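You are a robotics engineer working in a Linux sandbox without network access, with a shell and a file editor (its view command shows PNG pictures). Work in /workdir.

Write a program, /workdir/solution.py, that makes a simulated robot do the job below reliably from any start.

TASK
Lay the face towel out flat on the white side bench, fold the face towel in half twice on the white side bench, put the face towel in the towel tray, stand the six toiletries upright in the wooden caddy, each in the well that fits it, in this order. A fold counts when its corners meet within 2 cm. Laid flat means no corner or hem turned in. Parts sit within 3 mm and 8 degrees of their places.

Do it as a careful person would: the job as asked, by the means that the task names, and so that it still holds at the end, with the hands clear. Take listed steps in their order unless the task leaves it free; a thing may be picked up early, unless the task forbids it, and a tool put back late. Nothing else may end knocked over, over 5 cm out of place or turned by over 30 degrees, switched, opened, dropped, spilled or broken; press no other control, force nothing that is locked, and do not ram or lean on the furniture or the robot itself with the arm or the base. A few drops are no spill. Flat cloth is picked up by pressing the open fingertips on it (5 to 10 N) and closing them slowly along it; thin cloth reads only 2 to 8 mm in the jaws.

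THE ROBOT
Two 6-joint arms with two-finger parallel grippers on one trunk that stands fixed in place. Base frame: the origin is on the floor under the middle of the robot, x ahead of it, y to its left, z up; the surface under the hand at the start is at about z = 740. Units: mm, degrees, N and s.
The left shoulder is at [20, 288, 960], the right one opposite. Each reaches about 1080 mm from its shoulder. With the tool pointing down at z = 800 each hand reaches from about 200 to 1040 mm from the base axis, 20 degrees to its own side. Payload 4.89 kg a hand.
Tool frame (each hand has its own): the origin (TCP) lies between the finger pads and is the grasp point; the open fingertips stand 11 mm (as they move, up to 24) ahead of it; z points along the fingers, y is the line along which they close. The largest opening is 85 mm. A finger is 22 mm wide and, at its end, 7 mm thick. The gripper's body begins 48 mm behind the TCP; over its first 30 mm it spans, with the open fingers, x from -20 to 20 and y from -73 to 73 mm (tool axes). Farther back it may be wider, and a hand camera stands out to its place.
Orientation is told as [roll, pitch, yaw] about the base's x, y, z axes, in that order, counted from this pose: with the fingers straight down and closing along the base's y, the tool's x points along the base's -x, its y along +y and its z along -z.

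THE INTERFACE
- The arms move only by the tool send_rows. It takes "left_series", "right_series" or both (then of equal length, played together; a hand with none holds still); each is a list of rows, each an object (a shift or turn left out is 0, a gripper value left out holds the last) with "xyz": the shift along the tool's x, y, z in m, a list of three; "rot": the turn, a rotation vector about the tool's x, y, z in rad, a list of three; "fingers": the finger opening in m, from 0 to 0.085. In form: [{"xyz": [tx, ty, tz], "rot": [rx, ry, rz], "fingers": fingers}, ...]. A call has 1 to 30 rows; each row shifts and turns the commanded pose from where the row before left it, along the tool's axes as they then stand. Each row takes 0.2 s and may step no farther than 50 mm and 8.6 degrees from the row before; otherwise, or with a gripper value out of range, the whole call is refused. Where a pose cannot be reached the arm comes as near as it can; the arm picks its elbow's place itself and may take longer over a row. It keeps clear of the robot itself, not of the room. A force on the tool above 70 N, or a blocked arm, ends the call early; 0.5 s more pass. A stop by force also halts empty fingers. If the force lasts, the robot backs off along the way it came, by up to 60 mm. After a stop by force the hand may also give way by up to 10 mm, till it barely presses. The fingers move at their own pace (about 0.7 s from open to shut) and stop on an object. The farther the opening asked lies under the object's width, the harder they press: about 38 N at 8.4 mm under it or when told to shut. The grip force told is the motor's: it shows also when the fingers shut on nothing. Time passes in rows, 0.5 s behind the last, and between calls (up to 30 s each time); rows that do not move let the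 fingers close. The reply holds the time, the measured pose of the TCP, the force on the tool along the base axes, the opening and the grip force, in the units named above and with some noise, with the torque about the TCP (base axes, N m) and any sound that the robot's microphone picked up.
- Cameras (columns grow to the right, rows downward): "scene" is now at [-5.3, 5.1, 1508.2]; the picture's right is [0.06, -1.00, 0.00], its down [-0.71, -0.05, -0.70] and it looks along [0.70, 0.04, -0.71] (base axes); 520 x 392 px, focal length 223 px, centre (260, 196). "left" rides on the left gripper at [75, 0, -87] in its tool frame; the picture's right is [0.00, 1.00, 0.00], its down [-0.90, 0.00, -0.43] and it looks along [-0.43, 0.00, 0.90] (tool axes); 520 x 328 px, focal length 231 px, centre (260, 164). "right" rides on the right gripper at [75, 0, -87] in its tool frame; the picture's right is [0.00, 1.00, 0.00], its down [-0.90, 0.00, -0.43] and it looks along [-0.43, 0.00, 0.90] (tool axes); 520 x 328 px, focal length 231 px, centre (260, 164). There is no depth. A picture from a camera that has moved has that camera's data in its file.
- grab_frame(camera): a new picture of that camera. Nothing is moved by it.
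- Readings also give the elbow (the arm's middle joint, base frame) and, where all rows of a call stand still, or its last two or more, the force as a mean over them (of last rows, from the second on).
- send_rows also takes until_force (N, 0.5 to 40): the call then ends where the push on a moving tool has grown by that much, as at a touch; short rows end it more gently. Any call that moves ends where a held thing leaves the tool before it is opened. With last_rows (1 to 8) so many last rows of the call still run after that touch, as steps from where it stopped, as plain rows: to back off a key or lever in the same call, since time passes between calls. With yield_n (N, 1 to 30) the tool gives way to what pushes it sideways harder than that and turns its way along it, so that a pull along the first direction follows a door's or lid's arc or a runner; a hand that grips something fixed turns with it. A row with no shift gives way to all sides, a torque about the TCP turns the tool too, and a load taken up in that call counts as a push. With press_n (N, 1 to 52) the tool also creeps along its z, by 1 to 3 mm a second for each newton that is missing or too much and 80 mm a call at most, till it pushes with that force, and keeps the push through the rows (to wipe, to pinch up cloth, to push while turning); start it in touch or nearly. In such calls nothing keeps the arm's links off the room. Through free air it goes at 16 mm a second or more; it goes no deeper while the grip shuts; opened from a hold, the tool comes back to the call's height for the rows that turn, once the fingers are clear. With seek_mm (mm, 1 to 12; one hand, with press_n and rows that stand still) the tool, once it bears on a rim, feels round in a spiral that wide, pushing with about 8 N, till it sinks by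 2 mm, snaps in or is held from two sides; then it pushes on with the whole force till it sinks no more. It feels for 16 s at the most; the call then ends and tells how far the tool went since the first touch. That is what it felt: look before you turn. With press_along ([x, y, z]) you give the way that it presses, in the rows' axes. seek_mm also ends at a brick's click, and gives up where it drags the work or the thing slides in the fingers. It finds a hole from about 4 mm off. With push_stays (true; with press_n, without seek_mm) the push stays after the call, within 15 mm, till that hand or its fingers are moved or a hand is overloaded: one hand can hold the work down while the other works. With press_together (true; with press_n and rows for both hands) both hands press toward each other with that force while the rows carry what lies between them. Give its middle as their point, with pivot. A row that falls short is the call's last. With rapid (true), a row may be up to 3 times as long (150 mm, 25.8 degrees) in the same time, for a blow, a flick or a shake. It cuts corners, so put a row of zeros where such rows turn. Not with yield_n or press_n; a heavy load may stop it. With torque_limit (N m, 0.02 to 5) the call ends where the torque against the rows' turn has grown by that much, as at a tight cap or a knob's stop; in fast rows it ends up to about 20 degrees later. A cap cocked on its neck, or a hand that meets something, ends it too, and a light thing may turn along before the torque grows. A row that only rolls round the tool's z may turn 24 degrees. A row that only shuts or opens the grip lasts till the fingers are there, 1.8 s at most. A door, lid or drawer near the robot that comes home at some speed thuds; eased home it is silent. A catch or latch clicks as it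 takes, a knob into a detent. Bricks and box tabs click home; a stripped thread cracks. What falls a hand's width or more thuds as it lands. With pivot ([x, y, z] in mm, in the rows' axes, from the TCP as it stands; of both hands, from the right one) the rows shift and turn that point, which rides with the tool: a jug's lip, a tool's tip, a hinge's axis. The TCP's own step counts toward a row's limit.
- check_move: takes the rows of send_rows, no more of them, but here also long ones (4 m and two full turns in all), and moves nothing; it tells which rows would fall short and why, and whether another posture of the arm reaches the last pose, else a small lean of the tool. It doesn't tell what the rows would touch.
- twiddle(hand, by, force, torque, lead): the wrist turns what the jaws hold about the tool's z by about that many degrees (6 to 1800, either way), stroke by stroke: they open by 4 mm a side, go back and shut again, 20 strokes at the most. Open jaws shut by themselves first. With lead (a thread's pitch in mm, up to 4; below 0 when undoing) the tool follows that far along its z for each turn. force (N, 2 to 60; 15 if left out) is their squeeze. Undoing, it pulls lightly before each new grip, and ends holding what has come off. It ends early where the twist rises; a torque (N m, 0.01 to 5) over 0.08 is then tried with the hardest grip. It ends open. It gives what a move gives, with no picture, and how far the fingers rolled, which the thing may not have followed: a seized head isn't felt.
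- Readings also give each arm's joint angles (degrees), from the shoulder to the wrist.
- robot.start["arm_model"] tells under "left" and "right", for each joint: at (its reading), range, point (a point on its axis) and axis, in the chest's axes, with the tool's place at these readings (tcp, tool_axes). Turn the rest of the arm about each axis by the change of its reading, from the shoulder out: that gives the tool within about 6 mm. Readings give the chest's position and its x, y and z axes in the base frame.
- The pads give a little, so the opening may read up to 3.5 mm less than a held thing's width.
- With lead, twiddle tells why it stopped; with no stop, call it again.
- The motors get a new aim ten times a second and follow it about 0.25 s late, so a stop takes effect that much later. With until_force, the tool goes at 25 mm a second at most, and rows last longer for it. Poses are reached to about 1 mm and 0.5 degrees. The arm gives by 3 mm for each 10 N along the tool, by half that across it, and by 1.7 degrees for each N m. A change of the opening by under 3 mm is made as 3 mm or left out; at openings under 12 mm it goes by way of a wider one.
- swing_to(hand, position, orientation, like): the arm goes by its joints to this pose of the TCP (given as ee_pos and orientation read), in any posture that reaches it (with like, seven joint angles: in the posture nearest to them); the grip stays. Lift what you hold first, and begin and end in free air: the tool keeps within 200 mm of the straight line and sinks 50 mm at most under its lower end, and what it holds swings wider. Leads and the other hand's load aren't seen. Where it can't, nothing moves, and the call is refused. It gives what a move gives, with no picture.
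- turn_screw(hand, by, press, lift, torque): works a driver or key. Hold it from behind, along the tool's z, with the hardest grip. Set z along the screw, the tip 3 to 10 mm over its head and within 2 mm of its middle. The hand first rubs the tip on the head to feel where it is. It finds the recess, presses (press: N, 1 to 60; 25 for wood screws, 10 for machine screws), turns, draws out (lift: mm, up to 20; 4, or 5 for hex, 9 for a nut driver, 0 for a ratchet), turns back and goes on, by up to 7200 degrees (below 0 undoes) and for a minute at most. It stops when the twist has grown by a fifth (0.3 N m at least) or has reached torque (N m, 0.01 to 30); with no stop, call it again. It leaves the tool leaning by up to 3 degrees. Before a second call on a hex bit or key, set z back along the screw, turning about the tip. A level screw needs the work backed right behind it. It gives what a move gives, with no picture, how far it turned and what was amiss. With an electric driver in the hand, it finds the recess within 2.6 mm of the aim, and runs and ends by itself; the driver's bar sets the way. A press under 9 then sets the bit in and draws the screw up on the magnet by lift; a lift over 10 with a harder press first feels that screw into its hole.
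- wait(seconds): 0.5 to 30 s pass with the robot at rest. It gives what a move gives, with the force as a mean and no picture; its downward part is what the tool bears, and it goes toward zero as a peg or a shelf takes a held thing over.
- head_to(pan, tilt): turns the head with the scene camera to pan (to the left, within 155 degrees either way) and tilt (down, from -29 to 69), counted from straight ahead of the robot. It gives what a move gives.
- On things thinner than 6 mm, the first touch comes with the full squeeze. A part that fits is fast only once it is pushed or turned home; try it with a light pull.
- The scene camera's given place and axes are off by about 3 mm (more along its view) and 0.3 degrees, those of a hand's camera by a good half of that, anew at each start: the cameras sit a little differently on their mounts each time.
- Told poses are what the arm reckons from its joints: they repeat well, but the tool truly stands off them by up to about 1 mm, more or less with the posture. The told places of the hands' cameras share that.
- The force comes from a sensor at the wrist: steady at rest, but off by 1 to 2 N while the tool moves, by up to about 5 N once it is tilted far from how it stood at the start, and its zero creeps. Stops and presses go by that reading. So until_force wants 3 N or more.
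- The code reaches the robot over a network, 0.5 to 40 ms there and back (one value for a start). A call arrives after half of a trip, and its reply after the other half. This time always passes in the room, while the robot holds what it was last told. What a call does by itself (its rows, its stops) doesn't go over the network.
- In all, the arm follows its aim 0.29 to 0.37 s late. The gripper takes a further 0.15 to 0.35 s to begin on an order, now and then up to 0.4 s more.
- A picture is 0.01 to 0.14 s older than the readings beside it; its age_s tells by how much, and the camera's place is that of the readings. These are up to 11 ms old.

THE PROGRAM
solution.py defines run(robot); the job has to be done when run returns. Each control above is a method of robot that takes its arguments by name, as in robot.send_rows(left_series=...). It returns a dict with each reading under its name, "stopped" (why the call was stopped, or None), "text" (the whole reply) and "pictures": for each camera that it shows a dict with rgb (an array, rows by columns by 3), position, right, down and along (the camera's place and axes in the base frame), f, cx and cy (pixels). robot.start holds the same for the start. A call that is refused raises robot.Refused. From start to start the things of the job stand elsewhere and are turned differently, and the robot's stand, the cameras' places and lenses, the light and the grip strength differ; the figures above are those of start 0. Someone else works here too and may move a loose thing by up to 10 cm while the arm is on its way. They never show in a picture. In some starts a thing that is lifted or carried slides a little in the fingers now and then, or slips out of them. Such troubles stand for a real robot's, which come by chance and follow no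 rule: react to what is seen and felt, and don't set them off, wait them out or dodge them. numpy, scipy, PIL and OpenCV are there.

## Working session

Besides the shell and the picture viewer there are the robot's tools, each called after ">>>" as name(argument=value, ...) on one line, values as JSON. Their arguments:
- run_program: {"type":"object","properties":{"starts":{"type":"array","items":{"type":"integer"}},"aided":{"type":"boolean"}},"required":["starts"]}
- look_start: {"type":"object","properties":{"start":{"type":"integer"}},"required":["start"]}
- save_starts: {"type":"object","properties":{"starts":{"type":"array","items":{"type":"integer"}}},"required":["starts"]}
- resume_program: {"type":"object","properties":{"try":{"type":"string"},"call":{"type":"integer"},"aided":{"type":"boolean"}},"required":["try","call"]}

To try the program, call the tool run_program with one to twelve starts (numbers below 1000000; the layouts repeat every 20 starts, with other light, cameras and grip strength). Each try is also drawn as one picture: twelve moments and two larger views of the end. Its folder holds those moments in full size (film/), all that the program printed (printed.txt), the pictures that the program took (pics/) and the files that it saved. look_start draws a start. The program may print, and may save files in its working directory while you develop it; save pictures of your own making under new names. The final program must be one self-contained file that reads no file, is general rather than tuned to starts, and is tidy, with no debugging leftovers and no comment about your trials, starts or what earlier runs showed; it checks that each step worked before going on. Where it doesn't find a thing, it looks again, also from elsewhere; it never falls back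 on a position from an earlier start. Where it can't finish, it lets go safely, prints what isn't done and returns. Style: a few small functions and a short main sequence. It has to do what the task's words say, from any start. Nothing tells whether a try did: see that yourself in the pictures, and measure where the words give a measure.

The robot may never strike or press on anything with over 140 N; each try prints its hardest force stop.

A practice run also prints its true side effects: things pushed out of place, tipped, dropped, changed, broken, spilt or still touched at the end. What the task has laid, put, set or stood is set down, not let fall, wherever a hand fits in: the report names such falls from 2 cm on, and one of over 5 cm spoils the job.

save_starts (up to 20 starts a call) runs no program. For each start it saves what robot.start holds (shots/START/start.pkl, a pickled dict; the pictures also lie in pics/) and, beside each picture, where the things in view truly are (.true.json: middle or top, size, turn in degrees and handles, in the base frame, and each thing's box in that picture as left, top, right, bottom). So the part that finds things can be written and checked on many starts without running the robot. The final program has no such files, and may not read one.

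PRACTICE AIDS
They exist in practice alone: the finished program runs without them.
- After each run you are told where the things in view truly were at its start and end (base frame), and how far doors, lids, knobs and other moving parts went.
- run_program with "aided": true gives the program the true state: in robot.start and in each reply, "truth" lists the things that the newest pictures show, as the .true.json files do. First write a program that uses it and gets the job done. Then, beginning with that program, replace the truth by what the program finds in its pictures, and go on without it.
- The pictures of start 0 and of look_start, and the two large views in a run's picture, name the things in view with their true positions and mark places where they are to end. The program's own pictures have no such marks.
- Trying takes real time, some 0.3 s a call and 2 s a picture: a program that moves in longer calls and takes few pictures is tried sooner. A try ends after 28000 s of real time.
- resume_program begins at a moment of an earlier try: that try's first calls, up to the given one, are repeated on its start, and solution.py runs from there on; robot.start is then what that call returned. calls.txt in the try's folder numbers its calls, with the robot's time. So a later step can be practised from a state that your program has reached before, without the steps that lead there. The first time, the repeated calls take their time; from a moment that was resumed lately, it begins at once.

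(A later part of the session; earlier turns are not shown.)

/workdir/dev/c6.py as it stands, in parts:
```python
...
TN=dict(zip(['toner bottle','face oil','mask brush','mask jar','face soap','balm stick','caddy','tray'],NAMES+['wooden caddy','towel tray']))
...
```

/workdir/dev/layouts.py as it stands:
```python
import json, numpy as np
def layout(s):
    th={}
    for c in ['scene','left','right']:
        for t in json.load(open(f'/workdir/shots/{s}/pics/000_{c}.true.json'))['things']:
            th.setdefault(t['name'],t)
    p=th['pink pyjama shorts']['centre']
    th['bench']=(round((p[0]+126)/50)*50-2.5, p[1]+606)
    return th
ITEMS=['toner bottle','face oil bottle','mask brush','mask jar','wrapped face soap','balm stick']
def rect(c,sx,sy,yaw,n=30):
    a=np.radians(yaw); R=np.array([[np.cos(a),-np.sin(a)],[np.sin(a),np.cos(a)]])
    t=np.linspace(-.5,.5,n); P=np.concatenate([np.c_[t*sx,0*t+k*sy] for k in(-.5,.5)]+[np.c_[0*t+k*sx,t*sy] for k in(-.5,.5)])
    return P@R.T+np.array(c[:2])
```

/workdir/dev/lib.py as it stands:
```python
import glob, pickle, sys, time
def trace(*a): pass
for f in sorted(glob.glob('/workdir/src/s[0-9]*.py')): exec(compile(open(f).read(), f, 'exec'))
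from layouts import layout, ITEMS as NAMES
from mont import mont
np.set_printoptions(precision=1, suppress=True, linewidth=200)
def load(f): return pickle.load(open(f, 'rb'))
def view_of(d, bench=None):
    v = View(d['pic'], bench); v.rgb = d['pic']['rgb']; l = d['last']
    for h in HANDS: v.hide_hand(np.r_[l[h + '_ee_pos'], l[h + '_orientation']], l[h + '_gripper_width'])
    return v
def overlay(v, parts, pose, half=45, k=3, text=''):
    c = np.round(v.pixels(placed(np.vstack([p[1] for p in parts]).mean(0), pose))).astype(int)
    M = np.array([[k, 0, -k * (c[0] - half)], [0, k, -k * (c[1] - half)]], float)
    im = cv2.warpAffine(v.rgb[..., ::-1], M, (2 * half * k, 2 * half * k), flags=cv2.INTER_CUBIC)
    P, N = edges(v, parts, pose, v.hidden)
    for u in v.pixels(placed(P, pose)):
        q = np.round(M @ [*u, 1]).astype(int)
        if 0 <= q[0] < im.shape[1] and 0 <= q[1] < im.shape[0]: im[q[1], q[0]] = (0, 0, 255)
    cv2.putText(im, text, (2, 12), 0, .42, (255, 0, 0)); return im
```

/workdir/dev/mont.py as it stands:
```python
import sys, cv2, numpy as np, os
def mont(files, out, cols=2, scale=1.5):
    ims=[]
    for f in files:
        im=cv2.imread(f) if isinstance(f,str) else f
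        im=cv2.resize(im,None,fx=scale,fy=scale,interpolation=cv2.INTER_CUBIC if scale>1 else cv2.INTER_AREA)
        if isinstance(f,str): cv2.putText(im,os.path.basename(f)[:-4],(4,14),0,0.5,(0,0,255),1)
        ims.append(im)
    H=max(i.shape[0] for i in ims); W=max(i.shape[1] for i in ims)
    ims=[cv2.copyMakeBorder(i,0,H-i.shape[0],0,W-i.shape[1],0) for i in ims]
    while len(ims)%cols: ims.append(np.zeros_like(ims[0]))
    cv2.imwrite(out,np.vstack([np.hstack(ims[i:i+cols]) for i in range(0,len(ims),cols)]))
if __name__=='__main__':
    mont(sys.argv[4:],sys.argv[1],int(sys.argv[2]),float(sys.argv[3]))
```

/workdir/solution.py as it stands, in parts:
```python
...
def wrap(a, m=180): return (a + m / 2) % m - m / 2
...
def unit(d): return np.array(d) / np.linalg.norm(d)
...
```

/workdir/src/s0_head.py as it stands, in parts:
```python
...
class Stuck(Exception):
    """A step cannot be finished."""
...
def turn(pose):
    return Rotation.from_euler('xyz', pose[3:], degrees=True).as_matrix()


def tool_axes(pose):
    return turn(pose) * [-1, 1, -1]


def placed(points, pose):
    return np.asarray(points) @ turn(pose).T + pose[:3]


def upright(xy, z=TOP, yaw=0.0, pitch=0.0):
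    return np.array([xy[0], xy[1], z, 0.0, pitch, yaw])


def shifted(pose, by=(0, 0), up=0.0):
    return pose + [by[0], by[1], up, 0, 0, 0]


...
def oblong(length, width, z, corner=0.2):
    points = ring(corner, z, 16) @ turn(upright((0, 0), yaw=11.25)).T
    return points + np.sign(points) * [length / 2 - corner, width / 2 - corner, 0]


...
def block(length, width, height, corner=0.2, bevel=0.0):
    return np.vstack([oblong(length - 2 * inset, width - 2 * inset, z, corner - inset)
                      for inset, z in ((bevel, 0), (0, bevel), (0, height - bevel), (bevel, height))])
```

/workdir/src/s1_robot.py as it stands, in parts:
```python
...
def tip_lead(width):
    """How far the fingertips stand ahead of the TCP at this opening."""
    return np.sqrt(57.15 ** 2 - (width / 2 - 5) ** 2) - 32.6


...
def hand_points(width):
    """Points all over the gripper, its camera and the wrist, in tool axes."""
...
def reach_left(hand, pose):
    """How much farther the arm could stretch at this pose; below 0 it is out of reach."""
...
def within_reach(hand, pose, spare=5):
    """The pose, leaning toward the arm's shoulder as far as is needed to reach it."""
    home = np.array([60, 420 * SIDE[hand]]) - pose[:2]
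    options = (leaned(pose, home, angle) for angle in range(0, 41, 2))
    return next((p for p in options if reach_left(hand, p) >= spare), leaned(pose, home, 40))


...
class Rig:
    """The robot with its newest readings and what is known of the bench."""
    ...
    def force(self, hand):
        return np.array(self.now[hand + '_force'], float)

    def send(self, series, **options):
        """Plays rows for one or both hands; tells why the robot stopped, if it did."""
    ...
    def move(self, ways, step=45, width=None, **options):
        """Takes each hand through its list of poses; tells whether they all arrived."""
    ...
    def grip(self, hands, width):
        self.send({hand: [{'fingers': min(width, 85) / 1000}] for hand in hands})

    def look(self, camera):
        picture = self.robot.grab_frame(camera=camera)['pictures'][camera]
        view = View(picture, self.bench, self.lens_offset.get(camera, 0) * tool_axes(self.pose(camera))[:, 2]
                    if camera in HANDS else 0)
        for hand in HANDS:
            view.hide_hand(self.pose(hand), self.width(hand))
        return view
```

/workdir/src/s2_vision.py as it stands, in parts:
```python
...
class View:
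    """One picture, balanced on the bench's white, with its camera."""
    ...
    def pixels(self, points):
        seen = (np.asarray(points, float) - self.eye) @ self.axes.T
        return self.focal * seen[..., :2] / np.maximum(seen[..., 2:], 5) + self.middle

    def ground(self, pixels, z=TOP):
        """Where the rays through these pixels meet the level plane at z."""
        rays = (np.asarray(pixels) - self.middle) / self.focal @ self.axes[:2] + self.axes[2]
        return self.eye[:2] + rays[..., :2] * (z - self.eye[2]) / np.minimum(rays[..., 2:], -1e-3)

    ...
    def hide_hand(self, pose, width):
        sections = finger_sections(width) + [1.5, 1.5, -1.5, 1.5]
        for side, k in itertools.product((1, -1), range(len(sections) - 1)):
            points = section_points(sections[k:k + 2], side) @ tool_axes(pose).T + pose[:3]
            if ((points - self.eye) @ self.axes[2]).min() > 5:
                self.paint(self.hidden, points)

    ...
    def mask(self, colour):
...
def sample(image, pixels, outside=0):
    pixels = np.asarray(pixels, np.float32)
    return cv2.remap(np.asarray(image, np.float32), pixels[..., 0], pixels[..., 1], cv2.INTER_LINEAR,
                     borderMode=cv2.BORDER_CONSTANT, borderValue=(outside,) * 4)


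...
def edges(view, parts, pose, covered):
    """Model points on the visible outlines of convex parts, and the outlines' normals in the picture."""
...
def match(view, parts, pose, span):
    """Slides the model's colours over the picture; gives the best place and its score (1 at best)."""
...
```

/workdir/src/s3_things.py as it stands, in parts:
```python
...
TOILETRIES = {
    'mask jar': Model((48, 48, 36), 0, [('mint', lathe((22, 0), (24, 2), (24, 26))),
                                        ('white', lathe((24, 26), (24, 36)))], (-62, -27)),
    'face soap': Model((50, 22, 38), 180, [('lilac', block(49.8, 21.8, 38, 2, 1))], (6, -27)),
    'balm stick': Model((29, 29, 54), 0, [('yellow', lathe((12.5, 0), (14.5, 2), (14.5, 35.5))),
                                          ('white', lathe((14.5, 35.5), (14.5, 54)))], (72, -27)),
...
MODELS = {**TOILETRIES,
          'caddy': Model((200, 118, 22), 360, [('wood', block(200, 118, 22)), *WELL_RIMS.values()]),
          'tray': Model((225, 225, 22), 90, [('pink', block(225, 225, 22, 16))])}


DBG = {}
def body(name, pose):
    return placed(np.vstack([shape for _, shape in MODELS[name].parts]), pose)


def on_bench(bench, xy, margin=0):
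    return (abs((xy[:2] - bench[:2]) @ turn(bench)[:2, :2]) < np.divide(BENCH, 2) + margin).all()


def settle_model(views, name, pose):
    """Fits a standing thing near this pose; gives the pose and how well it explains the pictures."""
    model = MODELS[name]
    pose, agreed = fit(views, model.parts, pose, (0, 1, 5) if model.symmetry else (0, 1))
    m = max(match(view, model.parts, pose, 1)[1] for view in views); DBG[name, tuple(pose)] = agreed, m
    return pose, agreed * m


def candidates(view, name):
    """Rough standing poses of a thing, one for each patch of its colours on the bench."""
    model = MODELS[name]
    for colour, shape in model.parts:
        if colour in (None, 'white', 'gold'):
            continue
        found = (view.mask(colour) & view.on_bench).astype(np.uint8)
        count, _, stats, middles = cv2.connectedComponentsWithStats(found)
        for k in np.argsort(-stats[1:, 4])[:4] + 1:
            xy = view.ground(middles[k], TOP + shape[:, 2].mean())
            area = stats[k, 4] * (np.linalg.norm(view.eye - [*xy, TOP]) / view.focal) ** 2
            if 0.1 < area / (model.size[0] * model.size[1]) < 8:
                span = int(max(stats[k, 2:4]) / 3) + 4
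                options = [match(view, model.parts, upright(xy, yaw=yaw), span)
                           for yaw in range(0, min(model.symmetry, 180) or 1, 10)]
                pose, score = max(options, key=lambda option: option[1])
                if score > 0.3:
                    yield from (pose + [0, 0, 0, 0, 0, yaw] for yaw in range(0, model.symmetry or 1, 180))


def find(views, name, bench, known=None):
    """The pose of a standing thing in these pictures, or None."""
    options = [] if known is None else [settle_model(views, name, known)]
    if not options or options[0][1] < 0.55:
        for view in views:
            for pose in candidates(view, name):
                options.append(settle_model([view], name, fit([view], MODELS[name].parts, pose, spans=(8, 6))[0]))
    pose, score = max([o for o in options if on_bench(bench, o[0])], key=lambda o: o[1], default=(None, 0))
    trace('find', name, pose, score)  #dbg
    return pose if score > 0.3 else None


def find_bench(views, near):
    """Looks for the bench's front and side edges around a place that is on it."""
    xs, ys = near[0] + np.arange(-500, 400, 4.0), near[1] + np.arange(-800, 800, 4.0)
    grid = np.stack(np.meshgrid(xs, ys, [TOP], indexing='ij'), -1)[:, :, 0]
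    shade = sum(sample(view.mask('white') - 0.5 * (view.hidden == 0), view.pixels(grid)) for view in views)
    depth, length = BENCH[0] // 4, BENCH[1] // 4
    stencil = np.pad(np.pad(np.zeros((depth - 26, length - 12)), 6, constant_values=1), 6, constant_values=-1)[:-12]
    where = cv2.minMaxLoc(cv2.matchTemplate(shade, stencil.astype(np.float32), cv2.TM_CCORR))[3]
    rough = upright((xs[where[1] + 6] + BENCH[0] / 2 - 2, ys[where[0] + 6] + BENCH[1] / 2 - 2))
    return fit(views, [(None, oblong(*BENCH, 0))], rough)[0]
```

View /workdir/v/m.png

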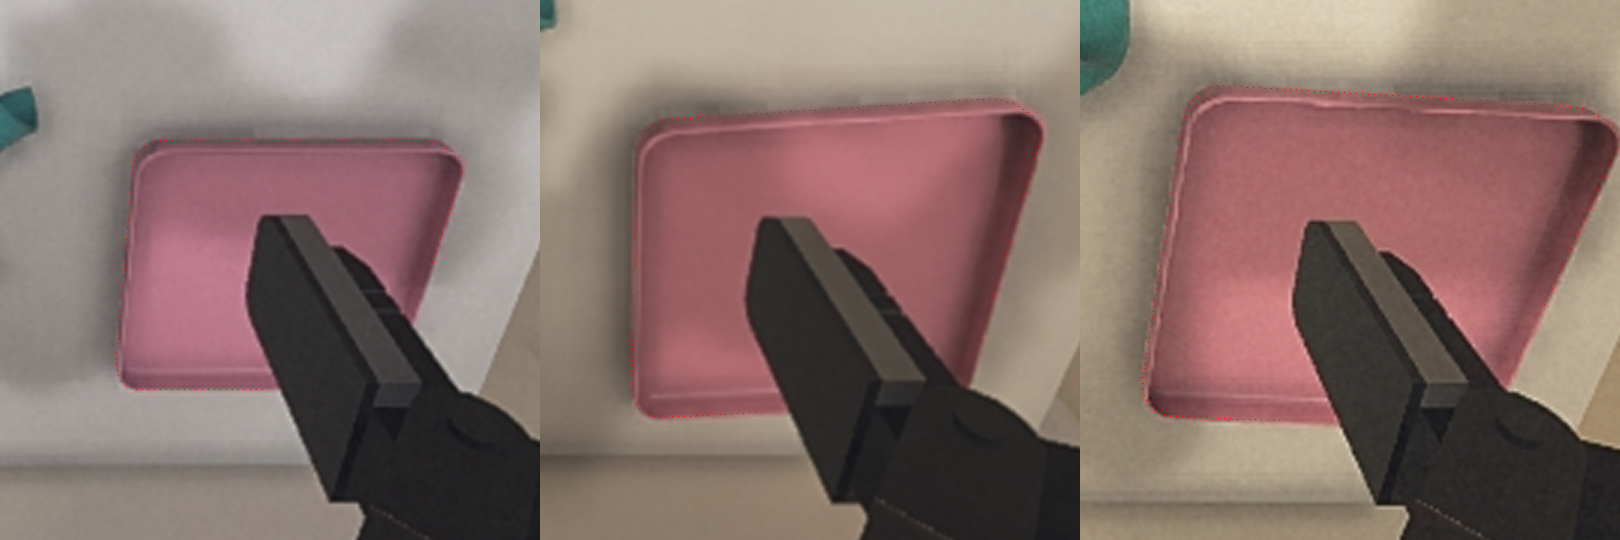

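```bash
cd /workdir/src; python3 - <<'EOF'
p='s3_things.py'; s=open(p).read()
s=s.replace("DBG = {}\n","")
s=s.replace("block(225, 225, 22, 16)","np.vstack([oblong(218, 218, 0, 18), oblong(224, 224, 8, 21),\n                                                                 oblong(224, 224, 22, 21)])")
a=s.index("def settle_model"); b=s.index("def candidates")
s=s[:a]+'''def settle(views, name, pose, spans=(4, 3, 2, 2)):
    """Fits a standing thing near this pose; gives the pose and how well it explains the pictures."""
    model = MODELS[name]
    free = (0, 1, 2, 5) if name not in TOILETRIES else (0, 1, 5) if model.symmetry else (0, 1)
    fitted, agreed = fit(views, model.parts, pose, free, spans)
    score = agreed * max(match(view, model.parts, fitted, 1)[1] for view in views)
    if abs(fitted[2] - pose[2]) > 10 or (name == 'caddy' and agreed < 0.68):
        score = 0.0
    return upright(fitted, pose[2], fitted[5]), score


'''+s[b:]
a=s.index("def find(views"); b=s.index("def find_bench")
s=s[:a]+'''def find(views, name, bench, known=None):
    """The pose of a standing thing in these pictures, or None."""
    options = [] if known is None else [settle([view], name, known) for view in views]
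    if max((score for _, score in options), default=0) < 0.45:
        spans = (4, 3, 2, 2) if name in TOILETRIES else (14, 10, 7, 4, 3, 2, 2)
        options += [settle([view], name, pose, spans) for view in views for pose in candidates(view, name)]
    pose, score = max([o for o in options if on_bench(bench, o[0])], key=lambda o: o[1], default=(None, 0))
    trace('find', name, pose, score)  #dbg
    return pose if score > 0.33 else None


'''+s[b:]
s+='''def in_sight(view, name, pose):
    return sample(view.hidden, view.pixels(body(name, pose))[None], 1).mean() < 0.15


def update(rig, views, names):
    """Renews the places of things from pictures, and forgets those that are no longer there."""
    for name in names:
        known = rig.things.get(name)
        pose = find(views, name, rig.bench, known)
        if pose is not None and any(in_sight(view, name, pose) for view in views):
            rig.things[name] = pose
        elif known is not None and any(in_sight(view, name, known) for view in views) and pose is None:
            del rig.things[name]


def lookout(rig, hand, along, across):
    """A high pose from which the hand's camera looks down on a part of the bench."""
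    return within_reach(hand, upright(placed([along - 70, across, 0], rig.bench), 1080, 0, 10))


def survey(rig, names):
    """Looks over the bench, from ever new places until all these things are known."""
    spots = [((0, 160), (0, -300)), ((60, 330), (60, -160)), ((-70, 100), (-70, -430)), ((110, 230), (110, -360))]
    for left, right in spots:
        rig.move({'left': [lookout(rig, 'left', *left)], 'right': [lookout(rig, 'right', *right)]}, width=85)
        update(rig, [rig.look(hand) for hand in HANDS], names)
        if all(name in rig.things for name in names):
            return True
    return False


def locate_bench(rig):
    """Finds the towel with the head's camera, then the bench around it with the hands' cameras."""
    for pan in (None, 0, 20, -20):
        if pan is not None:
            rig.move({hand: [upright((450, 450 * SIDE[hand]), 1100)] for hand in HANDS})
            rig.now = rig.robot.head_to(pan=pan, tilt=45)
        view = rig.look('scene')
        rows, columns = np.nonzero(cv2.erode(view.mask('teal').astype(np.uint8), np.ones((3, 3))))
        if len(rows) > 100:
            near = view.ground([np.median(columns), np.median(rows)], TOP + 20)
            rig.bench = upright(near + [50, 0])
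            rig.move({'left': [lookout(rig, 'left', 0, 160)], 'right': [lookout(rig, 'right', 0, -300)]}, width=85)
            rig.bench = find_bench([rig.look(hand) for hand in HANDS], near)
            trace('bench', rig.bench)  #dbg
            return
    raise Stuck('the towel is nowhere to be seen')


# ---------------------------------------------------------------- keeping clear

def clearance(rig, points, leave_out=()):
    """The least distance from these points to the things, the wall and the basket beside the bench."""
    local = (points - rig.bench[:3]) @ turn(rig.bench)
    gaps = [BENCH[0] / 2 - local[:, 0], np.maximum(local[:, 1] + BENCH[1] / 2 + 20, local[:, 2] - 135)]
    for name, pose in rig.things.items():
        if name not in leave_out:
            model = MODELS[name]
            local = (points - pose[:3]) @ turn(pose)
            aside = ((abs(local[:, :2]) - np.divide(model.size[:2], 2)).max(1) if model.symmetry
                     else np.hypot(local[:, 0], local[:, 1]) - model.size[0] / 2 - 2)
            above = local[:, 2] - model.size[2]
            gaps.append(np.maximum(aside, above if name in TOILETRIES else 3 * above))
    return min(g.min() for g in gaps)


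def ease(rig, hand, pose, points, leave_out=()):
    """How much room there is at a pose, both to obstacles and to the end of the arm's reach."""
    return min(clearance(rig, points @ tool_axes(pose).T + pose[:3], leave_out), reach_left(hand, pose) + 5)


def travel(rig, hand, goal, width=None, load=None):
    """Takes a hand up, across and down to a goal, by the lowest route that keeps clear of everything."""
    start, best = rig.pose(hand), (-np.inf, None)
    points = hand_points(max(rig.width(hand), width or 0))
    points = points if load is None else np.vstack([points, load])
    for pull, rise in itertools.product((0, 60, 130, 200), (0, 25, 50, 75, 110)):
        level = max(start[2], goal[2]) + rise if rise else max(start[2], goal[2])
        ends = [shifted(p, up=level - p[2]) for p in (start, goal)]
        inner = [shifted(p, pull * unit([60, 420 * SIDE[hand]] - p[:2])) for p in ends]
        way = [ends[0], *inner, ends[1]] if pull else ends
        steps = [p for a, b in zip(way, way[1:])
                 for p in np.linspace(a, b, int(max(gap(a, b) / 15, abs(a[5] - b[5]) / 10)) + 2)]
        room = min(ease(rig, hand, p, points) for p in steps)
        if room > best[0] + 1:
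            best = room, way
        if room >= 8:
            break
    way = [p for p, before in zip([*best[1], goal], [start, *best[1]]) if abs(p - before).max() > 0.5] or [goal]
    trace('travel', best[0], len(way))  #dbg
    return rig.move({hand: way}, width=width)


'''
open(p,'w').write(s)
EOF
cat > s6_toiletries.py <<'EOF'
# ---------------------------------------------------------------- the toiletries

WELL_FLOOR = 4.0
RIM = TOP + 22

# How a thing is held: the width between the pads, the tool's pitch, and its yaw against the thing's.
Hold = namedtuple('Hold', 'width pitch twist')


def seat(rig, name):
    """The pose of a toiletry standing in its well."""
    caddy = rig.things['caddy']
    return upright(placed([*TOILETRIES[name].well, 0], caddy), TOP + WELL_FLOOR, caddy[5])


def grasp_pose(name, stand, width, pitch, yaw):
    """The tool's pose that holds a standing thing with the fingertips just above the depth of a well."""
    lean = np.radians(pitch)
    height = (30 if name == 'toner bottle' else 22) + 9 * np.cos(lean) + 11 * abs(np.sin(lean))
    pose = upright(stand, stand[2] + height, yaw, pitch)
    pose[:3] -= tool_axes(pose)[:, 2] * (tip_lead(width) - 9)
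    return pose


def best_grasp(rig, name, stand, width, pitch, room):
    """The yaw with the most room to hold a thing standing here, as (room, pose)."""
    model = TOILETRIES[name]
    if model.symmetry:
        first = stand[5] + 90 * (width != model.size[1])
        yaws = wrap(first + np.arange(0, 360, model.symmetry))
    else:
        yaws = np.arange(-150, 151, 15)
    points = hand_points(width + room)
    poses = [grasp_pose(name, stand, width, pitch, yaw) for yaw in yaws]
    rooms = [min(ease(rig, 'right', p, points, [name]), reach_left('right', shifted(p, up=70)) + 5, 12)
             - abs(p[5]) / 100 for p in poses]
    return max(rooms), poses[int(np.argmax(rooms))]


def plan(rig, name):
    """The way to take a toiletry and to put it in its well, as (room, width, pick pose)."""
    options = []
    for width, pitch in itertools.product(set(TOILETRIES[name].size[:2]), (0, -8, 8, -16, 16, -24, 24, -32, 32)):
        room, pick = best_grasp(rig, name, rig.things[name], width, pitch, 14)
        room = min(room, best_grasp(rig, name, seat(rig, name), width, pitch, 8)[0])
        options.append((room - abs(pitch) / 8 - (width > TOILETRIES[name].size[1]), width, pick))
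    return max(options, key=lambda option: option[0])


def calibrate(rig):
    """Finds where the right hand's camera really sits, by looking at the caddy from three sides."""
    caddy, slopes, places = rig.things['caddy'], [], []
    local = (caddy[:3] - rig.bench[:3]) @ turn(rig.bench)
    over = placed([min(local[0], BENCH[0] / 2 - 110), local[1], 0], rig.bench)
    rig.lens_offset['right'] = np.zeros(3)
    for yaw in (-75, 0, 75):
        travel(rig, 'right', within_reach('right', upright(over, 900, yaw), 15), 85)
        rig.rest()
        view = rig.look('right')
        update(rig, [view], ['caddy'])
        if 'caddy' not in rig.things:
            return False
        pose, agreed = fit([view], MODELS['caddy'].parts, rig.things['caddy'], (0, 1, 2, 5))
        slopes.append(np.c_[-tool_axes(rig.pose('right')), np.eye(3)[:, :2]])
        places.append(pose[:3] - [0, 0, TOP])
    slopes, places = np.vstack(slopes), np.concatenate(places)
    answer = np.linalg.lstsq(slopes, places, rcond=None)[0]
    trace('calibrate', answer, slopes @ answer - places)  #dbg
    if abs(slopes @ answer - places).max() > 1.5:
        return False
    rig.lens_offset['right'] = answer[:3]
    rig.things['caddy'][:2] = answer[3:]
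    return True


def look_round(rig, seated, held=None):
    """Renews the caddy and the loose toiletries from where the right hand is."""
    rig.rest()
    view = rig.look('right')
    update(rig, [view], ['caddy', *(name for name in TOILETRIES if name not in seated and name != held)])
    if 'caddy' in rig.things:
        rig.things.update({name: seat(rig, name) for name in seated})
    return view


def pick_up(rig, name, seated):
    """Grips a toiletry; gives its width in the jaws, or None if that did not work."""
    for _ in range(3):
        room, width, pick = plan(rig, name)
        stand = rig.things[name]
        hover = shifted(pick, up=TOILETRIES[name].size[2])
        trace('plan', name, room, width, pick)  #dbg
        if not travel(rig, 'right', hover, width + 14):
            return None
        look_round(rig, seated)
        if name not in rig.things or 'caddy' not in rig.things:
            return None
        seen = rig.things[name]
        twist = wrap(seen[5] - stand[5], TOILETRIES[name].symmetry) if TOILETRIES[name].symmetry else 0
        pick = grasp_pose(name, seen, width, pick[4], pick[5] + twist)
        if gap(seen, stand) < 10 and ease(rig, 'right', pick, hand_points(width + 14), [name]) > min(room - 3, 3):
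            break
    else:
        return None
    if rig.move({'right': [shifted(pick, up=hover[2] - pick[2]), shifted(pick, up=12), pick]}, step=20):
        rig.grip(['right'], 0)
        trace('gripped', name, rig.width('right'))  #dbg
        if abs(rig.width('right') - width + 1) < 4:
            return width
    rig.grip(['right'], width + 14)
    rig.move({'right': [hover]})
    return None


def turned_parts(name, angle):
    return [(colour, shape @ turn(upright((0, 0), yaw=angle)).T) for colour, shape in TOILETRIES[name].parts]


def lower_into_well(rig, goal):
    """Lowers the held thing by feel; tells whether it went down to the well's floor."""
    for attempt in range(2):
        if attempt:
            down = tool_axes(rig.pose('right')).T @ [0, 0, -1]
            rig.send({'right': [{}] * 3}, press_n=9, seek_mm=4, press_along=down.tolist())
            trace('seek', rig.now['text'][-300:])  #dbg
            goal = np.r_[rig.pose('right')[:2], goal[2:]]
        rig.move({'right': [shifted(goal, up=-1.5)]}, step=2.5, until_force=4)
        if rig.pose('right')[2] < goal[2] + 4:
            return True
    return False


def put_in_well(rig, name, width, seated):
    tool = rig.pose('right')
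    stand = rig.things.pop(name)
    parts = turned_parts(name, 90 * (width != TOILETRIES[name].size[1]))
    rig.rest()
    view = rig.look('right')
    stand, agreed = fit([view], parts, upright(stand, stand[2], tool[5]), (0, 1))
    held = (stand[:3] - tool[:3]) @ tool_axes(tool)
    free, agreed2 = fit([view], parts, stand, (0, 1, 2, 4))  #dbg
    trace('held', held, agreed, 'free', (free[:3] - tool[:3]) @ tool_axes(tool), free[4], agreed2)  #dbg
    load = (body(name, stand) - tool[:3]) @ tool_axes(tool)
    room, goal = best_grasp(rig, name, seat(rig, name), width, tool[4], 8)
    rig.move({'right': [shifted(tool, up=30)]}, step=15)
    travel(rig, 'right', shifted(goal, up=32), load=load)
    view = look_round(rig, seated, name)
    tool = rig.pose('right')
    guess = upright(tool[:3] + tool_axes(tool) @ held, (tool[:3] + tool_axes(tool) @ held)[2], tool[5])
    two, agreed = fit([view], parts, guess, (0, 1))  #dbg
    free, agreed2 = fit([view], parts, guess, (0, 1, 2, 4))  #dbg
    trace('hover', (two[:3] - tool[:3]) @ tool_axes(tool), agreed, 'free', (free[:3] - tool[:3]) @ tool_axes(tool), free[4], agreed2, 'room', room)  #dbg
    target = seat(rig, name)
    if TOILETRIES[name].symmetry:
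        goal[5] += wrap(target[5] - goal[5], 90)
    goal[:3] = target[:3] - tool_axes(goal) @ held
    rig.move({'right': [shifted(goal, up=22)]}, step=5)
    done = lower_into_well(rig, goal)
    trace('inserted', name, done, rig.pose('right')[:3] - goal[:3], rig.force('right'))  #dbg
    rig.grip(['right'], width + 8)
    rig.move({'right': [shifted(rig.pose('right'), up=TOILETRIES[name].size[2])]}, step=25)
    return done


def fill_caddy(rig):
    seated = []
    for _ in range(3):
        if ('caddy' in rig.things or survey(rig, ['caddy'])) and calibrate(rig):
            break
    for _ in range(10):
        left = [name for name in TOILETRIES if name not in seated]
        if not left:
            return
        if not all(name in rig.things for name in ['caddy', *left]):
            survey(rig, ['caddy', *left])
        left = [name for name in left if name in rig.things]
        name = max(left, key=lambda name: min(plan(rig, name)[0], 4) - 0.01 * TOILETRIES[name].size[2])
        width = pick_up(rig, name, seated)
        if width and put_in_well(rig, name, width, seated):
            seated.append(name)
            rig.things[name] = seat(rig, name)


EOF
python3 - <<'EOF'
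p='/workdir/src/s1_robot.py'; s=open(p).read()
a=s.index("    def look(self")
s=s[:a]+'''    def rest(self):
        self.now = self.robot.wait(seconds=0.5)

    def look(self, camera):
        picture = self.robot.grab_frame(camera=camera)['pictures'][camera]
        offset = tool_axes(self.pose(camera)) @ self.lens_offset[camera] if camera in self.lens_offset else 0
        view = View(picture, self.bench, offset)
        for hand in HANDS:
            view.hide_hand(self.pose(hand), self.width(hand))
        keep(self, camera, picture, offset)  #dbg
        return view


'''
open(p,'w').write(s)
EOF
cat > /workdir/dev/dbg.py <<'EOF'
import pickle, time, os
_T0 = time.time(); _LOG = open('log.txt', 'w'); _N = [0]; _RIG = [None]
def _fmt(a):
    if isinstance(a, dict): return ' '.join(k[0] + _fmt(v) for k, v in a.items())
    if isinstance(a, (np.ndarray, list, tuple)): return '[' + ','.join(_fmt(x) for x in a) + ']'
    if isinstance(a, (float, np.floating)): return ('%.2f' if abs(a) < 1 else '%.1f' if abs(a) < 100 else '%.0f') % a
    return str(a)
def trace(*a):
    r = _RIG[0]; print('%d/%d' % (r.now['clock'] if r else 0, time.time() - _T0), *[_fmt(x) for x in a], file=_LOG, flush=True)
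def keep(rig, cam, pic, offset):
    _RIG[0] = rig
    pickle.dump({'pic': pic, 'offset': offset, 'bench': rig.bench, 'things': rig.things, 'truth': getattr(rig, 'truth', None), 'last': {k: v for k, v in rig.now.items() if k not in ('pictures', 'arm_model')}}, open('look_%03d_%s.pkl' % (_N[0], cam), 'wb'))
    trace('look', _N[0], cam); _N[0] += 1
EOF
cat > /workdir/dev/build.sh <<'EOF'
#!/bin/bash
# build.sh [main.py]   : development build with tracing;  build.sh final : stripped build
cd /workdir
if [ "$1" = final ]; then cat src/s[0-9]*.py | grep -v '#dbg$' > solution.py
else cat src/s[0-9]*.py dev/dbg.py ${1:+dev/$1} > solution.py; fi
python3 -m py_compile solution.py && wc -l solution.py
EOF
chmod +x /workdir/dev/build.sh
cat > /workdir/dev/m_toil.py <<'EOF'
def run(robot):
    rig = Rig(robot)
    locate_bench(rig)
    survey(rig, list(MODELS))
    rig.move({'left': [upright((500, 480), 1080)]})
    fill_caddy(rig)
EOF
cd /workdir/dev; cat > p1.py <<'EOF'
from lib import *
from c6 import TN
class R: pass
for s in range(20):
    L=layout(s); rig=R(); rig.bench=upright(L['bench']); rig.things={n:upright(L[t].get('centre',L[t].get('top')),740,L[t]['yaw']) for n,t in TN.items()}
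    left=list(TOILETRIES); out=[]; t0=time.time()
    while left:
        name=max(left,key=lambda name: min(plan(rig, name)[0], 4) - 0.01 * TOILETRIES[name].size[2]); r,w,p=plan(rig,name)
        out.append('%s %.0f/%d/%d'%(name.split()[1 if name[0] in 'mf' else 0],r,w,p[4])); left.remove(name); rig.things[name]=seat(rig,name)
    print(s,' | '.join(out),'%.0fs'%(time.time()-t0))
EOF
python3 p1.py
```

```text
0 jar 10/48/-16 | soap 10/22/8 | balm 12/29/0 | oil 12/27/0 | brush 10/21/-16 | toner 7/36/-16 3s
1 jar 12/48/0 | soap 11/22/0 | balm 7/29/16 | oil 11/27/0 | brush 9/21/0 | toner 8/36/-24 3s
2 jar 12/48/0 | soap 12/22/0 | balm 12/29/0 | oil 11/27/0 | brush 9/21/-8 | toner 8/36/-24 3s
3 jar 11/48/0 | soap 11/22/0 | balm 12/29/0 | oil 11/27/0 | brush 10/21/0 | toner 8/36/-16 3s
4 jar 12/48/0 | soap 11/22/0 | balm 11/29/0 | oil 12/27/0 | brush 10/21/0 | toner 8/36/-16 3s
5 jar 12/48/0 | soap 10/22/-16 | balm 10/29/-8 | oil 11/27/0 | brush 10/21/-8 | toner 8/36/-8 3s
6 jar 12/48/0 | soap 12/22/0 | balm 11/29/-8 | oil 12/27/0 | brush 10/21/-8 | toner 8/36/-8 3s
7 jar 12/48/0 | soap 12/22/0 | balm 12/29/0 | oil 10/27/-8 | brush 11/21/-8 | toner 8/36/0 3s
8 jar 12/48/0 | balm 10/29/-16 | oil 12/27/0 | brush 10/21/-8 | toner 8/36/-8 | soap 2/50/0 3s
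9 jar 11/48/-8 | soap 9/22/-16 | balm 12/29/0 | oil 12/27/0 | brush 10/21/-16 | toner 6/36/0 3s
10 jar 10/48/-16 | soap 11/22/-8 | balm 9/29/-24 | oil 10/27/-8 | brush 9/21/-16 | toner 8/36/-8 3s
11 jar 12/48/0 | soap 11/22/0 | balm 12/29/0 | oil 12/27/0 | brush 9/21/-16 | toner 7/36/-32 3s
12 jar 12/48/0 | soap 11/22/0 | balm 11/29/0 | oil 12/27/0 | brush 10/21/16 | toner 7/36/8 3s
13 jar 11/48/0 | soap 11/22/0 | balm 11/29/0 | oil 12/27/0 | brush 7/21/-8 | toner 8/36/0 3s
14 jar 12/48/0 | soap 11/22/0 | balm 12/29/0 | oil 11/27/0 | brush 9/21/0 | toner 8/36/-24 3s
15 jar 12/48/0 | soap 9/22/-16 | balm 11/29/0 | oil 11/27/0 | brush 10/21/-16 | toner 7/36/-8 3s
16 jar 12/48/0 | balm 11/29/-8 | oil 12/27/0 | brush 10/21/0 | toner 9/36/-24 | soap 2/50/0 3s
17 jar 10/48/-16 | soap 12/22/0 | balm 12/29/0 | oil 11/27/0 | brush 10/21/-8 | toner 1/36/-16 3s
18 jar 12/48/0 | soap 11/22/0 | balm 11/29/0 | oil 12/27/0 | brush 10/21/-8 | toner 7/36/0 3s
19 jar 12/48/0 | soap 11/22/0 | balm 11/29/0 | oil 12/27/0 | brush 10/21/-8 | toner 8/36/0 3s
```

```bash
cd /workdir; sed -i "s/+ 5, 12)$/+ 5, 9)/" src/s6_toiletries.py; dev/build.sh m_toil.py
```

```text
771 solution.py
```

>>> run_program(starts=[20,23,28,30], aided=true)

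```text
start 20: the program ran to its end; ended at 216 s after 171 calls; force stops 0; side effects: none; picture: runs/012_start20/film.png
truly, at the start (base frame, mm): face towel middle [755.0, 33.0, 764.0], its own corners [[835.0, 60.0, 752.0], [758.0, 10.0, 743.0], [824.0, 15.0, 755.0], [662.0, 151.0, 743.0]], 22% lying open; towel tray top [813.0, 336.0, 744.0], turned -90.0 degrees; wooden caddy middle [914.0, -158.0, 751.0], turned 141.0 degrees; toner bottle middle [694.0, -362.0, 782.0], turned 114.0 degrees; face oil bottle middle [873.0, -344.0, 777.0], turned 35.0 degrees; mask brush middle [637.0, -190.0, 779.0], turned -2.0 degrees; mask jar middle [715.0, -221.0, 758.0], turned -31.0 degrees; wrapped face soap middle [618.0, -365.0, 759.0], turned 55.0 degrees; balm stick middle [608.0, -255.0, 767.0], turned 39.0 degrees; pink pyjama shorts middle [671.0, -566.0, 781.0], its own corners (two of the hem, then the upper outer ends) [[627.0, -551.0, 745.0], [635.0, -662.0, 746.0], [748.0, -666.0, 745.0], [770.0, -537.0, 747.0]], the middle of its top edge [699.0, -632.0, 745.0], 17% lying open; towel tray middle [813.0, 336.0, 751.0], turned -90.0 degrees; washing basket middle [675.0, -586.0, 780.0], turned -90.0 degrees
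truly, at the end (base frame, mm): face towel middle [755.0, 33.0, 764.0], its own corners [[835.0, 60.0, 752.0], [758.0, 10.0, 743.0], [824.0, 15.0, 755.0], [662.0, 151.0, 743.0]], 22% lying open; white side bench top [798.0, 40.0, 740.0], turned 90.0 degrees; towel tray top [813.0, 336.0, 744.0], turned -90.0 degrees; wooden caddy middle [917.0, -156.0, 751.0], turned 140.0 degrees; toner bottle middle [694.0, -362.0, 782.0], turned 114.0 degrees; face oil bottle middle [873.0, -344.0, 777.0], turned 35.0 degrees; mask brush middle [637.0, -190.0, 779.0], turned -2.0 degrees; mask jar middle [982.0, -176.0, 767.0], turned -46.0 degrees; wrapped face soap middle [936.0, -128.0, 781.0], turned -40.0 degrees; balm stick middle [608.0, -255.0, 767.0], turned 39.0 degrees; towel tray middle [813.0, 336.0, 751.0], turned -90.0 degrees
truly, parts that move: light switch rocker turns from -7 (shut) to 7 (open) degrees: 7 at the start, 7 to 7 on the way, 7 at the end; door lever turns from 0 (shut) to 40 (open) degrees: -0 at the start, -0 to -0 on the way, -0 at the end; brown carton left bottom flap turns from 90 (shut) to 0 (open) degrees: 0 at the start, 0 to 0 on the way, 0 at the end; brown carton front bottom flap turns from 90 (shut) to 0 (open) degrees: 0 at the start, 0 to 0 on the way, 0 at the end

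start 23: the program ran to its end; ended at 298 s after 205 calls; force stops 0; side effects: none; picture: runs/012_start23/film.png
truly, at the start (base frame, mm): face towel middle [696.0, 48.0, 763.0], its own corners [[782.0, 131.0, 745.0], [707.0, 13.0, 744.0], [763.0, 14.0, 758.0], [584.0, 152.0, 743.0]], 24% lying open; towel tray top [715.0, 317.0, 744.0], turned -93.0 degrees; wooden caddy middle [845.0, -333.0, 751.0], turned 69.0 degrees; toner bottle middle [553.0, -411.0, 782.0], turned 21.0 degrees; face oil bottle middle [548.0, -348.0, 777.0], turned -160.0 degrees; mask brush middle [714.0, -237.0, 779.0], turned -75.0 degrees; mask jar middle [673.0, -420.0, 758.0], turned 98.0 degrees; wrapped face soap middle [665.0, -162.0, 759.0], turned 151.0 degrees; balm stick middle [576.0, -176.0, 767.0], turned 95.0 degrees; pink pyjama shorts middle [621.0, -566.0, 781.0], its own corners (two of the hem, then the upper outer ends) [[577.0, -551.0, 745.0], [585.0, -662.0, 746.0], [698.0, -666.0, 745.0], [720.0, -537.0, 747.0]], the middle of its top edge [649.0, -632.0, 745.0], 17% lying open; washing basket middle [625.0, -586.0, 780.0], turned -90.0 degrees; towel tray middle [715.0, 317.0, 751.0], turned -93.0 degrees
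truly, at the end (base frame, mm): face towel middle [696.0, 48.0, 763.0], its own corners [[782.0, 131.0, 745.0], [707.0, 13.0, 744.0], [763.0, 14.0, 758.0], [584.0, 152.0, 743.0]], 24% lying open; white side bench top [748.0, 40.0, 740.0], turned 90.0 degrees; towel tray top [715.0, 317.0, 744.0], turned -93.0 degrees; wooden caddy middle [848.0, -332.0, 751.0], turned 65.0 degrees; toner bottle middle [553.0, -411.0, 782.0], turned 21.0 degrees; face oil bottle middle [548.0, -348.0, 777.0], turned -160.0 degrees; mask brush middle [714.0, -237.0, 779.0], turned -75.0 degrees; mask jar middle [846.0, -399.0, 767.0], turned 124.0 degrees; wrapped face soap middle [880.0, -340.0, 771.0], turned -115.0 degrees; balm stick middle [903.0, -278.0, 776.0], turned 98.0 degrees; towel tray middle [715.0, 317.0, 751.0], turned -93.0 degrees
truly, parts that move: door lever turns from 0 (shut) to 40 (open) degrees: -0 at the start, -0 to -0 on the way, -0 at the end

start 28: the program ran to its end; ended at 303 s after 221 calls; force stops 0; side effects: none; picture: runs/012_start28/film.png
truly, at the start (base frame, mm): face towel middle [775.0, 135.0, 766.0], its own corners [[825.0, 199.0, 778.0], [783.0, 115.0, 743.0], [836.0, 153.0, 764.0], [658.0, 213.0, 744.0]], 23% lying open; white side bench top [797.0, 90.0, 740.0], turned 90.0 degrees; towel tray top [718.0, 363.0, 744.0], turned -86.0 degrees; wooden caddy middle [902.0, -191.0, 751.0], turned 33.0 degrees; toner bottle middle [655.0, -235.0, 782.0], turned 24.0 degrees; face oil bottle middle [752.0, -140.0, 777.0], turned 67.0 degrees; mask brush middle [595.0, -254.0, 779.0], turned -64.0 degrees; mask jar middle [658.0, -132.0, 758.0], turned -148.0 degrees; wrapped face soap middle [729.0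, -235.0, 759.0], turned -87.0 degrees; balm stick middle [588.0, -201.0, 767.0], turned 93.0 degrees; pink pyjama shorts middle [671.0, -516.0, 781.0], its own corners (two of the hem, then the upper outer ends) [[627.0, -501.0, 745.0], [635.0, -612.0, 746.0], [748.0, -616.0, 745.0], [770.0, -487.0, 747.0]], the middle of its top edge [699.0, -582.0, 745.0], 17% lying open; washing basket middle [675.0, -536.0, 780.0], turned -90.0 degrees; towel tray middle [718.0, 363.0, 751.0], turned -86.0 degrees
truly, at the end (base frame, mm): face towel middle [775.0, 135.0, 766.0], its own corners [[825.0, 199.0, 778.0], [783.0, 115.0, 743.0], [836.0, 153.0, 764.0], [658.0, 213.0, 744.0]], 23% lying open; white side bench top [797.0, 90.0, 740.0], turned 90.0 degrees; towel tray top [718.0, 363.0, 744.0], turned -86.0 degrees; wooden caddy middle [919.0, -200.0, 751.0], turned 36.0 degrees; toner bottle middle [655.0, -235.0, 782.0], turned 24.0 degrees; face oil bottle middle [898.0, -176.0, 786.0], turned 36.0 degrees; mask brush middle [955.0, -136.0, 788.0], turned -49.0 degrees; mask jar middle [886.0, -258.0, 767.0], turned -142.0 degrees; wrapped face soap middle [928.0, -205.0, 781.0], turned -151.0 degrees; balm stick middle [994.0, -180.0, 776.0], turned 123.0 degrees; towel tray middle [718.0, 363.0, 751.0], turned -86.0 degrees
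truly, parts that move: brown carton left top flap turns from 90 (shut) to 0 (open) degrees: 0 at the start, 0 to 0 on the way, 0 at the end; brown carton left wall turns from 90 (shut) to 0 (open) degrees: 2 at the start, 2 to 2 on the way, 2 at the end

start 30: the program ran to its end; ended at 39 s after 27 calls; force stops 0; side effects: none; picture: runs/012_start30/film.png
truly, at the start (base frame, mm): face towel middle [755.0, -46.0, 762.0], its own corners [[835.0, 38.0, 744.0], [767.0, -83.0, 743.0], [831.0, -65.0, 751.0], [647.0, 58.0, 743.0]], 24% lying open; white side bench top [847.0, -60.0, 740.0], turned 90.0 degrees; towel tray top [842.0, 269.0, 744.0], turned -88.0 degrees; wooden caddy middle [968.0, -467.0, 751.0], turned 4.0 degrees; toner bottle middle [734.0, -400.0, 782.0], turned -139.0 degrees; face oil bottle middle [786.0, -501.0, 777.0], turned -141.0 degrees; mask brush middle [792.0, -250.0, 779.0], turned 4.0 degrees; mask jar middle [998.0, -251.0, 758.0], turned -150.0 degrees; wrapped face soap middle [650.0, -478.0, 759.0], turned 25.0 degrees; balm stick middle [721.0, -256.0, 767.0], turned 110.0 degrees; pink pyjama shorts middle [721.0, -666.0, 781.0], its own corners (two of the hem, then the upper outer ends) [[677.0, -651.0, 745.0], [685.0, -762.0, 746.0], [798.0, -766.0, 745.0], [820.0, -637.0, 747.0]], the middle of its top edge [749.0, -732.0, 745.0], 17% lying open; washing basket middle [725.0, -686.0, 780.0], turned -90.0 degrees; towel tray middle [842.0, 269.0, 751.0], turned -88.0 degrees
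truly, at the end (base frame, mm): face towel middle [755.0, -46.0, 762.0], its own corners [[835.0, 38.0, 744.0], [767.0, -83.0, 743.0], [831.0, -65.0, 751.0], [647.0, 58.0, 743.0]], 24% lying open; white side bench top [847.0, -60.0, 740.0], turned 90.0 degrees; towel tray top [842.0, 269.0, 744.0], turned -88.0 degrees; wooden caddy middle [968.0, -467.0, 751.0], turned 4.0 degrees; toner bottle middle [734.0, -400.0, 782.0], turned -139.0 degrees; mask brush middle [792.0, -250.0, 779.0], turned 4.0 degrees; mask jar middle [998.0, -251.0, 758.0], turned -150.0 degrees; balm stick middle [721.0, -256.0, 767.0], turned 110.0 degrees
```

```bash
cd /workdir/runs; grep -v -E "find|look|travel" 012_start28/log.txt | grep -v "move None" | cut -c1-330 | head -40; echo; grep -v "look" 012_start30/log.txt | cut -c1-150 | tail -32
```

```text
2/4 bench [794,94.5,740,0.00,0.00,-0.06]
19/30 calibrate [-0.90,1.6,-0.37,904,-192] [-0.09,-0.09,-0.14,0.11,0.16,-0.26,-0.03,-0.07,0.41]
19/31 plan mask jar 9.0 48 [659,-133,783,0.00,0.00,0.00]
29/42 gripped mask jar 47.3
30/44 held [0.28,0.32,43.6] 0.68 free [0.70,0.40,42.1] -0.56 0.83
35/52 hover [0.65,0.63,43.6] 0.59 free [1.7,0.82,41.5] 0.45 0.93 room 9.0
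39/59 move stopped in row 10 (right hand): the force on the tool changed by as much as was asked; the commanded pose now lies on the row's line, as far along as the tool got r[867,-249,786,0.00,0.20,0.00] r[-0.27,-0.12,6.5]
56/89 seek ]
right_elbow: [415.9, -396.1, 1192.1]
right joints allow a turn about the tool's z of: [170.0, -170.0]
the right tool went since the first touch: [-0.4, 0.7, -0.1]
chest position: [-0.1, -0.1, 959.9]
chest axes: [[1.0, 0.0, 0.0002], [0.0, 1.0, 0.0], [-0.0002, 0.0, 1.0]]
head pan, tilt: [12.2, 41.5]
57/91 move stopped in row 3 (right hand): the force on the tool changed by as much as was asked; the commanded pose now lies on the row's line, as far along as the tool got r[867,-248,786,0.00,0.20,0.00] r[0.30,-0.20,6.1]
57/91 inserted mask jar False [-0.27,0.28,4.6] [-0.20,0.20,0.70]
69/110 plan face soap 7.4 50 [730,-235,783,0.00,0.00,3.1]
78/121 gripped face soap 50.0
79/123 held [-0.50,0.45,43.5] 0.82 free [0.78,0.35,41.1] -1.5 1.0
84/132 hover [-0.08,0.24,43.5] 0.74 free [1.8,1.1,39.4] -2.5 0.87 room 8.4
88/138 move stopped in row 5 (right hand): the force on the tool changed by as much as was asked; the commanded pose now lies on the row's line, as far along as the tool got r[926,-213,786,0.00,0.20,-59.4] r[-0.42,0.08,19.3]
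105/170 seek 9]
right_elbow: [453.1, -380.1, 1117.0]
right joints allow a turn about the tool's z of: [110.0, -240.0]
the right tool went since the first touch: [0.4, 0.4, -0.1]
chest position: [-0.1, -0.1, 959.9]
chest axes: [[1.0, 0.0, 0.0003], [0.0, 1.0, 0.0], [-0.0003, 0.0, 1.0]]
head pan, tilt: [12.2, 41.5]
106/172 move stopped in row 3 (right hand): the force on the tool changed by as much as was asked; the commanded pose now lies on the row's line, as far along as the tool got r[926,-213,786,0.00,0.20,-59.4] r[0.20,0.20,19.1]
106/172 inserted face soap False [0.18,0.68,17.6] [0.70,0.00,1.1]
119/192 plan face soap 6.5 50 [936,-205,784,0.00,-8.0,-54.6]
131/210 plan face soap 6.5 50 [936,-205,784,0.00,-8.0,-54.2]
143/226 plan balm stick 6.7 29 [586,-198,788,0.00,-16.0,-30.0]
153/236 gripped balm stick 28.7
154/237 held [8.7,1.2,47.0] 0.90 free [9.7,1.2,44.4] -0.74 0.90
160/248 hover [9.4,0.30,46.8] 0.42 free [11.4,0.78,43.6] 1.3 0.89 room 9.0
164/254 move stopped in row 5 (right hand): the force on the tool changed by as much as was asked; the commanded pose now lies on the row's line, as far along as the tool got r[990,-181,790,0.00,-16.0,0.00] r[0.09,-0.43,18.3]
182/293 seek .6]
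right_elbow: [462.9, -364.1, 1082.8]
right joints allow a turn about the tool's z of: [160.0, -180.0]

19/26 find caddy [970,-464,740,0.00,0.00,3.9] 0.94
19/26 calibrate [4.4,0.82,-5.1,967,-468] [0.07,0.14,0.56,-0.11,-0.16,-0.26,0.04,0.02,-0.30]
19/27 plan mask jar 6.8 48 [996,-253,786,0.00,-16.0,0.00]
19/27 travel -27.7 2
22/30 move None r[996,-253,822,0.00,-16.0,0.00] r[-50.7,-206,256]
22/30 plan mask jar 6.8 48 [996,-253,786,0.00,-16.0,0.00]
22/31 travel -27.7 2
23/32 move None r[996,-253,822,0.00,-16.0,0.00] r[-49.6,-195,255]
23/33 plan mask jar 6.8 48 [996,-253,786,0.00,-16.0,0.00]
23/33 travel -27.4 2
25/35 move None r[996,-253,822,0.00,-16.0,0.00] r[-48.2,-185,256]
25/36 plan mask jar 6.8 48 [996,-253,786,0.00,-16.0,0.00]
25/36 travel -27.4 2
27/38 move None r[996,-253,822,0.00,-16.0,0.00] r[-45.3,-167,254]
27/38 plan mask jar 6.8 48 [996,-253,786,0.00,-16.0,0.00]
27/39 travel -26.8 2
29/40 move None r[996,-253,822,0.00,-16.0,0.00] r[-42.9,-148,253]
29/41 plan mask jar 6.8 48 [996,-253,786,0.00,-16.0,0.00]
29/41 travel -26.4 2
31/43 move None r[996,-253,822,0.00,-16.0,0.00] r[-39.6,-130,253]
31/44 plan mask jar 6.8 48 [996,-253,786,0.00,-16.0,0.00]
31/44 travel -26.3 2
33/46 move None r[996,-253,822,0.00,-16.0,0.00] r[-35.5,-112,251]
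33/47 plan mask jar 6.8 48 [996,-253,786,0.00,-16.0,0.00]
33/47 travel -25.8 2
35/49 move None r[996,-253,822,0.00,-16.0,0.00] r[-32.1,-93.7,250]
35/50 plan mask jar 6.8 48 [996,-253,786,0.00,-16.0,0.00]
35/50 travel -25.4 2
37/52 move None r[996,-253,822,0.00,-16.0,0.00] r[-29.7,-83.2,249]
37/52 plan mask jar 6.8 48 [996,-253,786,0.00,-16.0,0.00]
37/52 travel -24.8 2
39/55 move None r[996,-253,822,0.00,-16.0,0.00] r[-26.1,-66.4,248]
```

```bash
cd /workdir/dev; grep -E "look|find caddy|hover|held" ../runs/012_start28/log.txt | sed -n '8,34p' | cut -c1-120; cat >> lib.py <<'EOF'
def look(run, n):
    d = load(glob.glob(f'/workdir/runs/{run}/look_{n:03d}*')[0]); v = view_of(d, d['bench']); v.eye = v.eye + d['offset']; v.d = d
    v.tool = {h: np.r_[d['last'][h + '_ee_pos'], d['last'][h + '_orientation']] for h in HANDS}; return v
def draw(v, items, k=2):
    im = cv2.resize(v.rgb[..., ::-1], None, fx=k, fy=k, interpolation=cv2.INTER_CUBIC)
    for parts, pose in items:
        P, N = edges(v, parts, pose, v.hidden)
        for u in v.pixels(placed(P, pose)): cv2.circle(im, tuple(np.round((u + .5) * k - .5).astype(int).tolist()), 0, (0, 0, 255), -1)
    return im
EOF
cat > z2.py <<'EOF'
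from lib import *
ims=[]
for n,name,held,a in [(10,'mask jar',[.65,.63,43.6],0),(13,'face soap',[-.08,.24,43.5],90),(18,'balm stick',[9.4,.3,46.8],0)]:
    v=look('012_start28',n); t=v.tool['right']; p=t[:3]+tool_axes(t)@held
    ims.append(draw(v,[(turned_parts(name,a),upright(p,p[2],t[5])),(MODELS['caddy'].parts,v.d['things']['caddy'])],3)[150:800,330:1230])
mont(ims,'../v/m.png',3,.7)
EOF
python3 z2.py
```

```text
5/11 look 6 right
5/11 find caddy [904,-194,740,0.00,0.00,33.0] 0.95
8/15 look 7 left
8/15 look 8 right
8/16 find caddy [907,-192,740,0.00,0.00,32.8] 0.98
14/23 look 9 right
14/23 find caddy [902,-191,740,0.00,0.00,33.1] 0.98
17/27 look 10 right
17/27 find caddy [902,-192,740,0.00,0.00,33.1] 0.98
19/30 look 11 right
19/30 find caddy [902,-192,740,0.00,0.00,33.1] 0.96
25/38 look 12 right
25/38 find caddy [904,-192,740,0.00,0.00,33.1] 0.00
30/44 look 13 right
30/44 held [0.28,0.32,43.6] 0.68 free [0.70,0.40,42.1] -0.56 0.83
35/52 look 14 right
35/52 find caddy [903,-191,740,0.00,0.00,33.1] 0.53
35/52 hover [0.65,0.63,43.6] 0.59 free [1.7,0.82,41.5] 0.45 0.93 room 9.0
62/97 look 15 left
62/98 look 16 right
62/98 find caddy [909,-201,740,0.00,0.00,30.9] 0.82
64/101 look 17 left
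64/101 look 18 right
64/101 find caddy [907,-195,740,0.00,0.00,30.7] 0.76
67/105 look 19 left
67/106 look 20 right
67/106 find caddy [910,-192,740,0.00,0.00,30.8] 0.59
```

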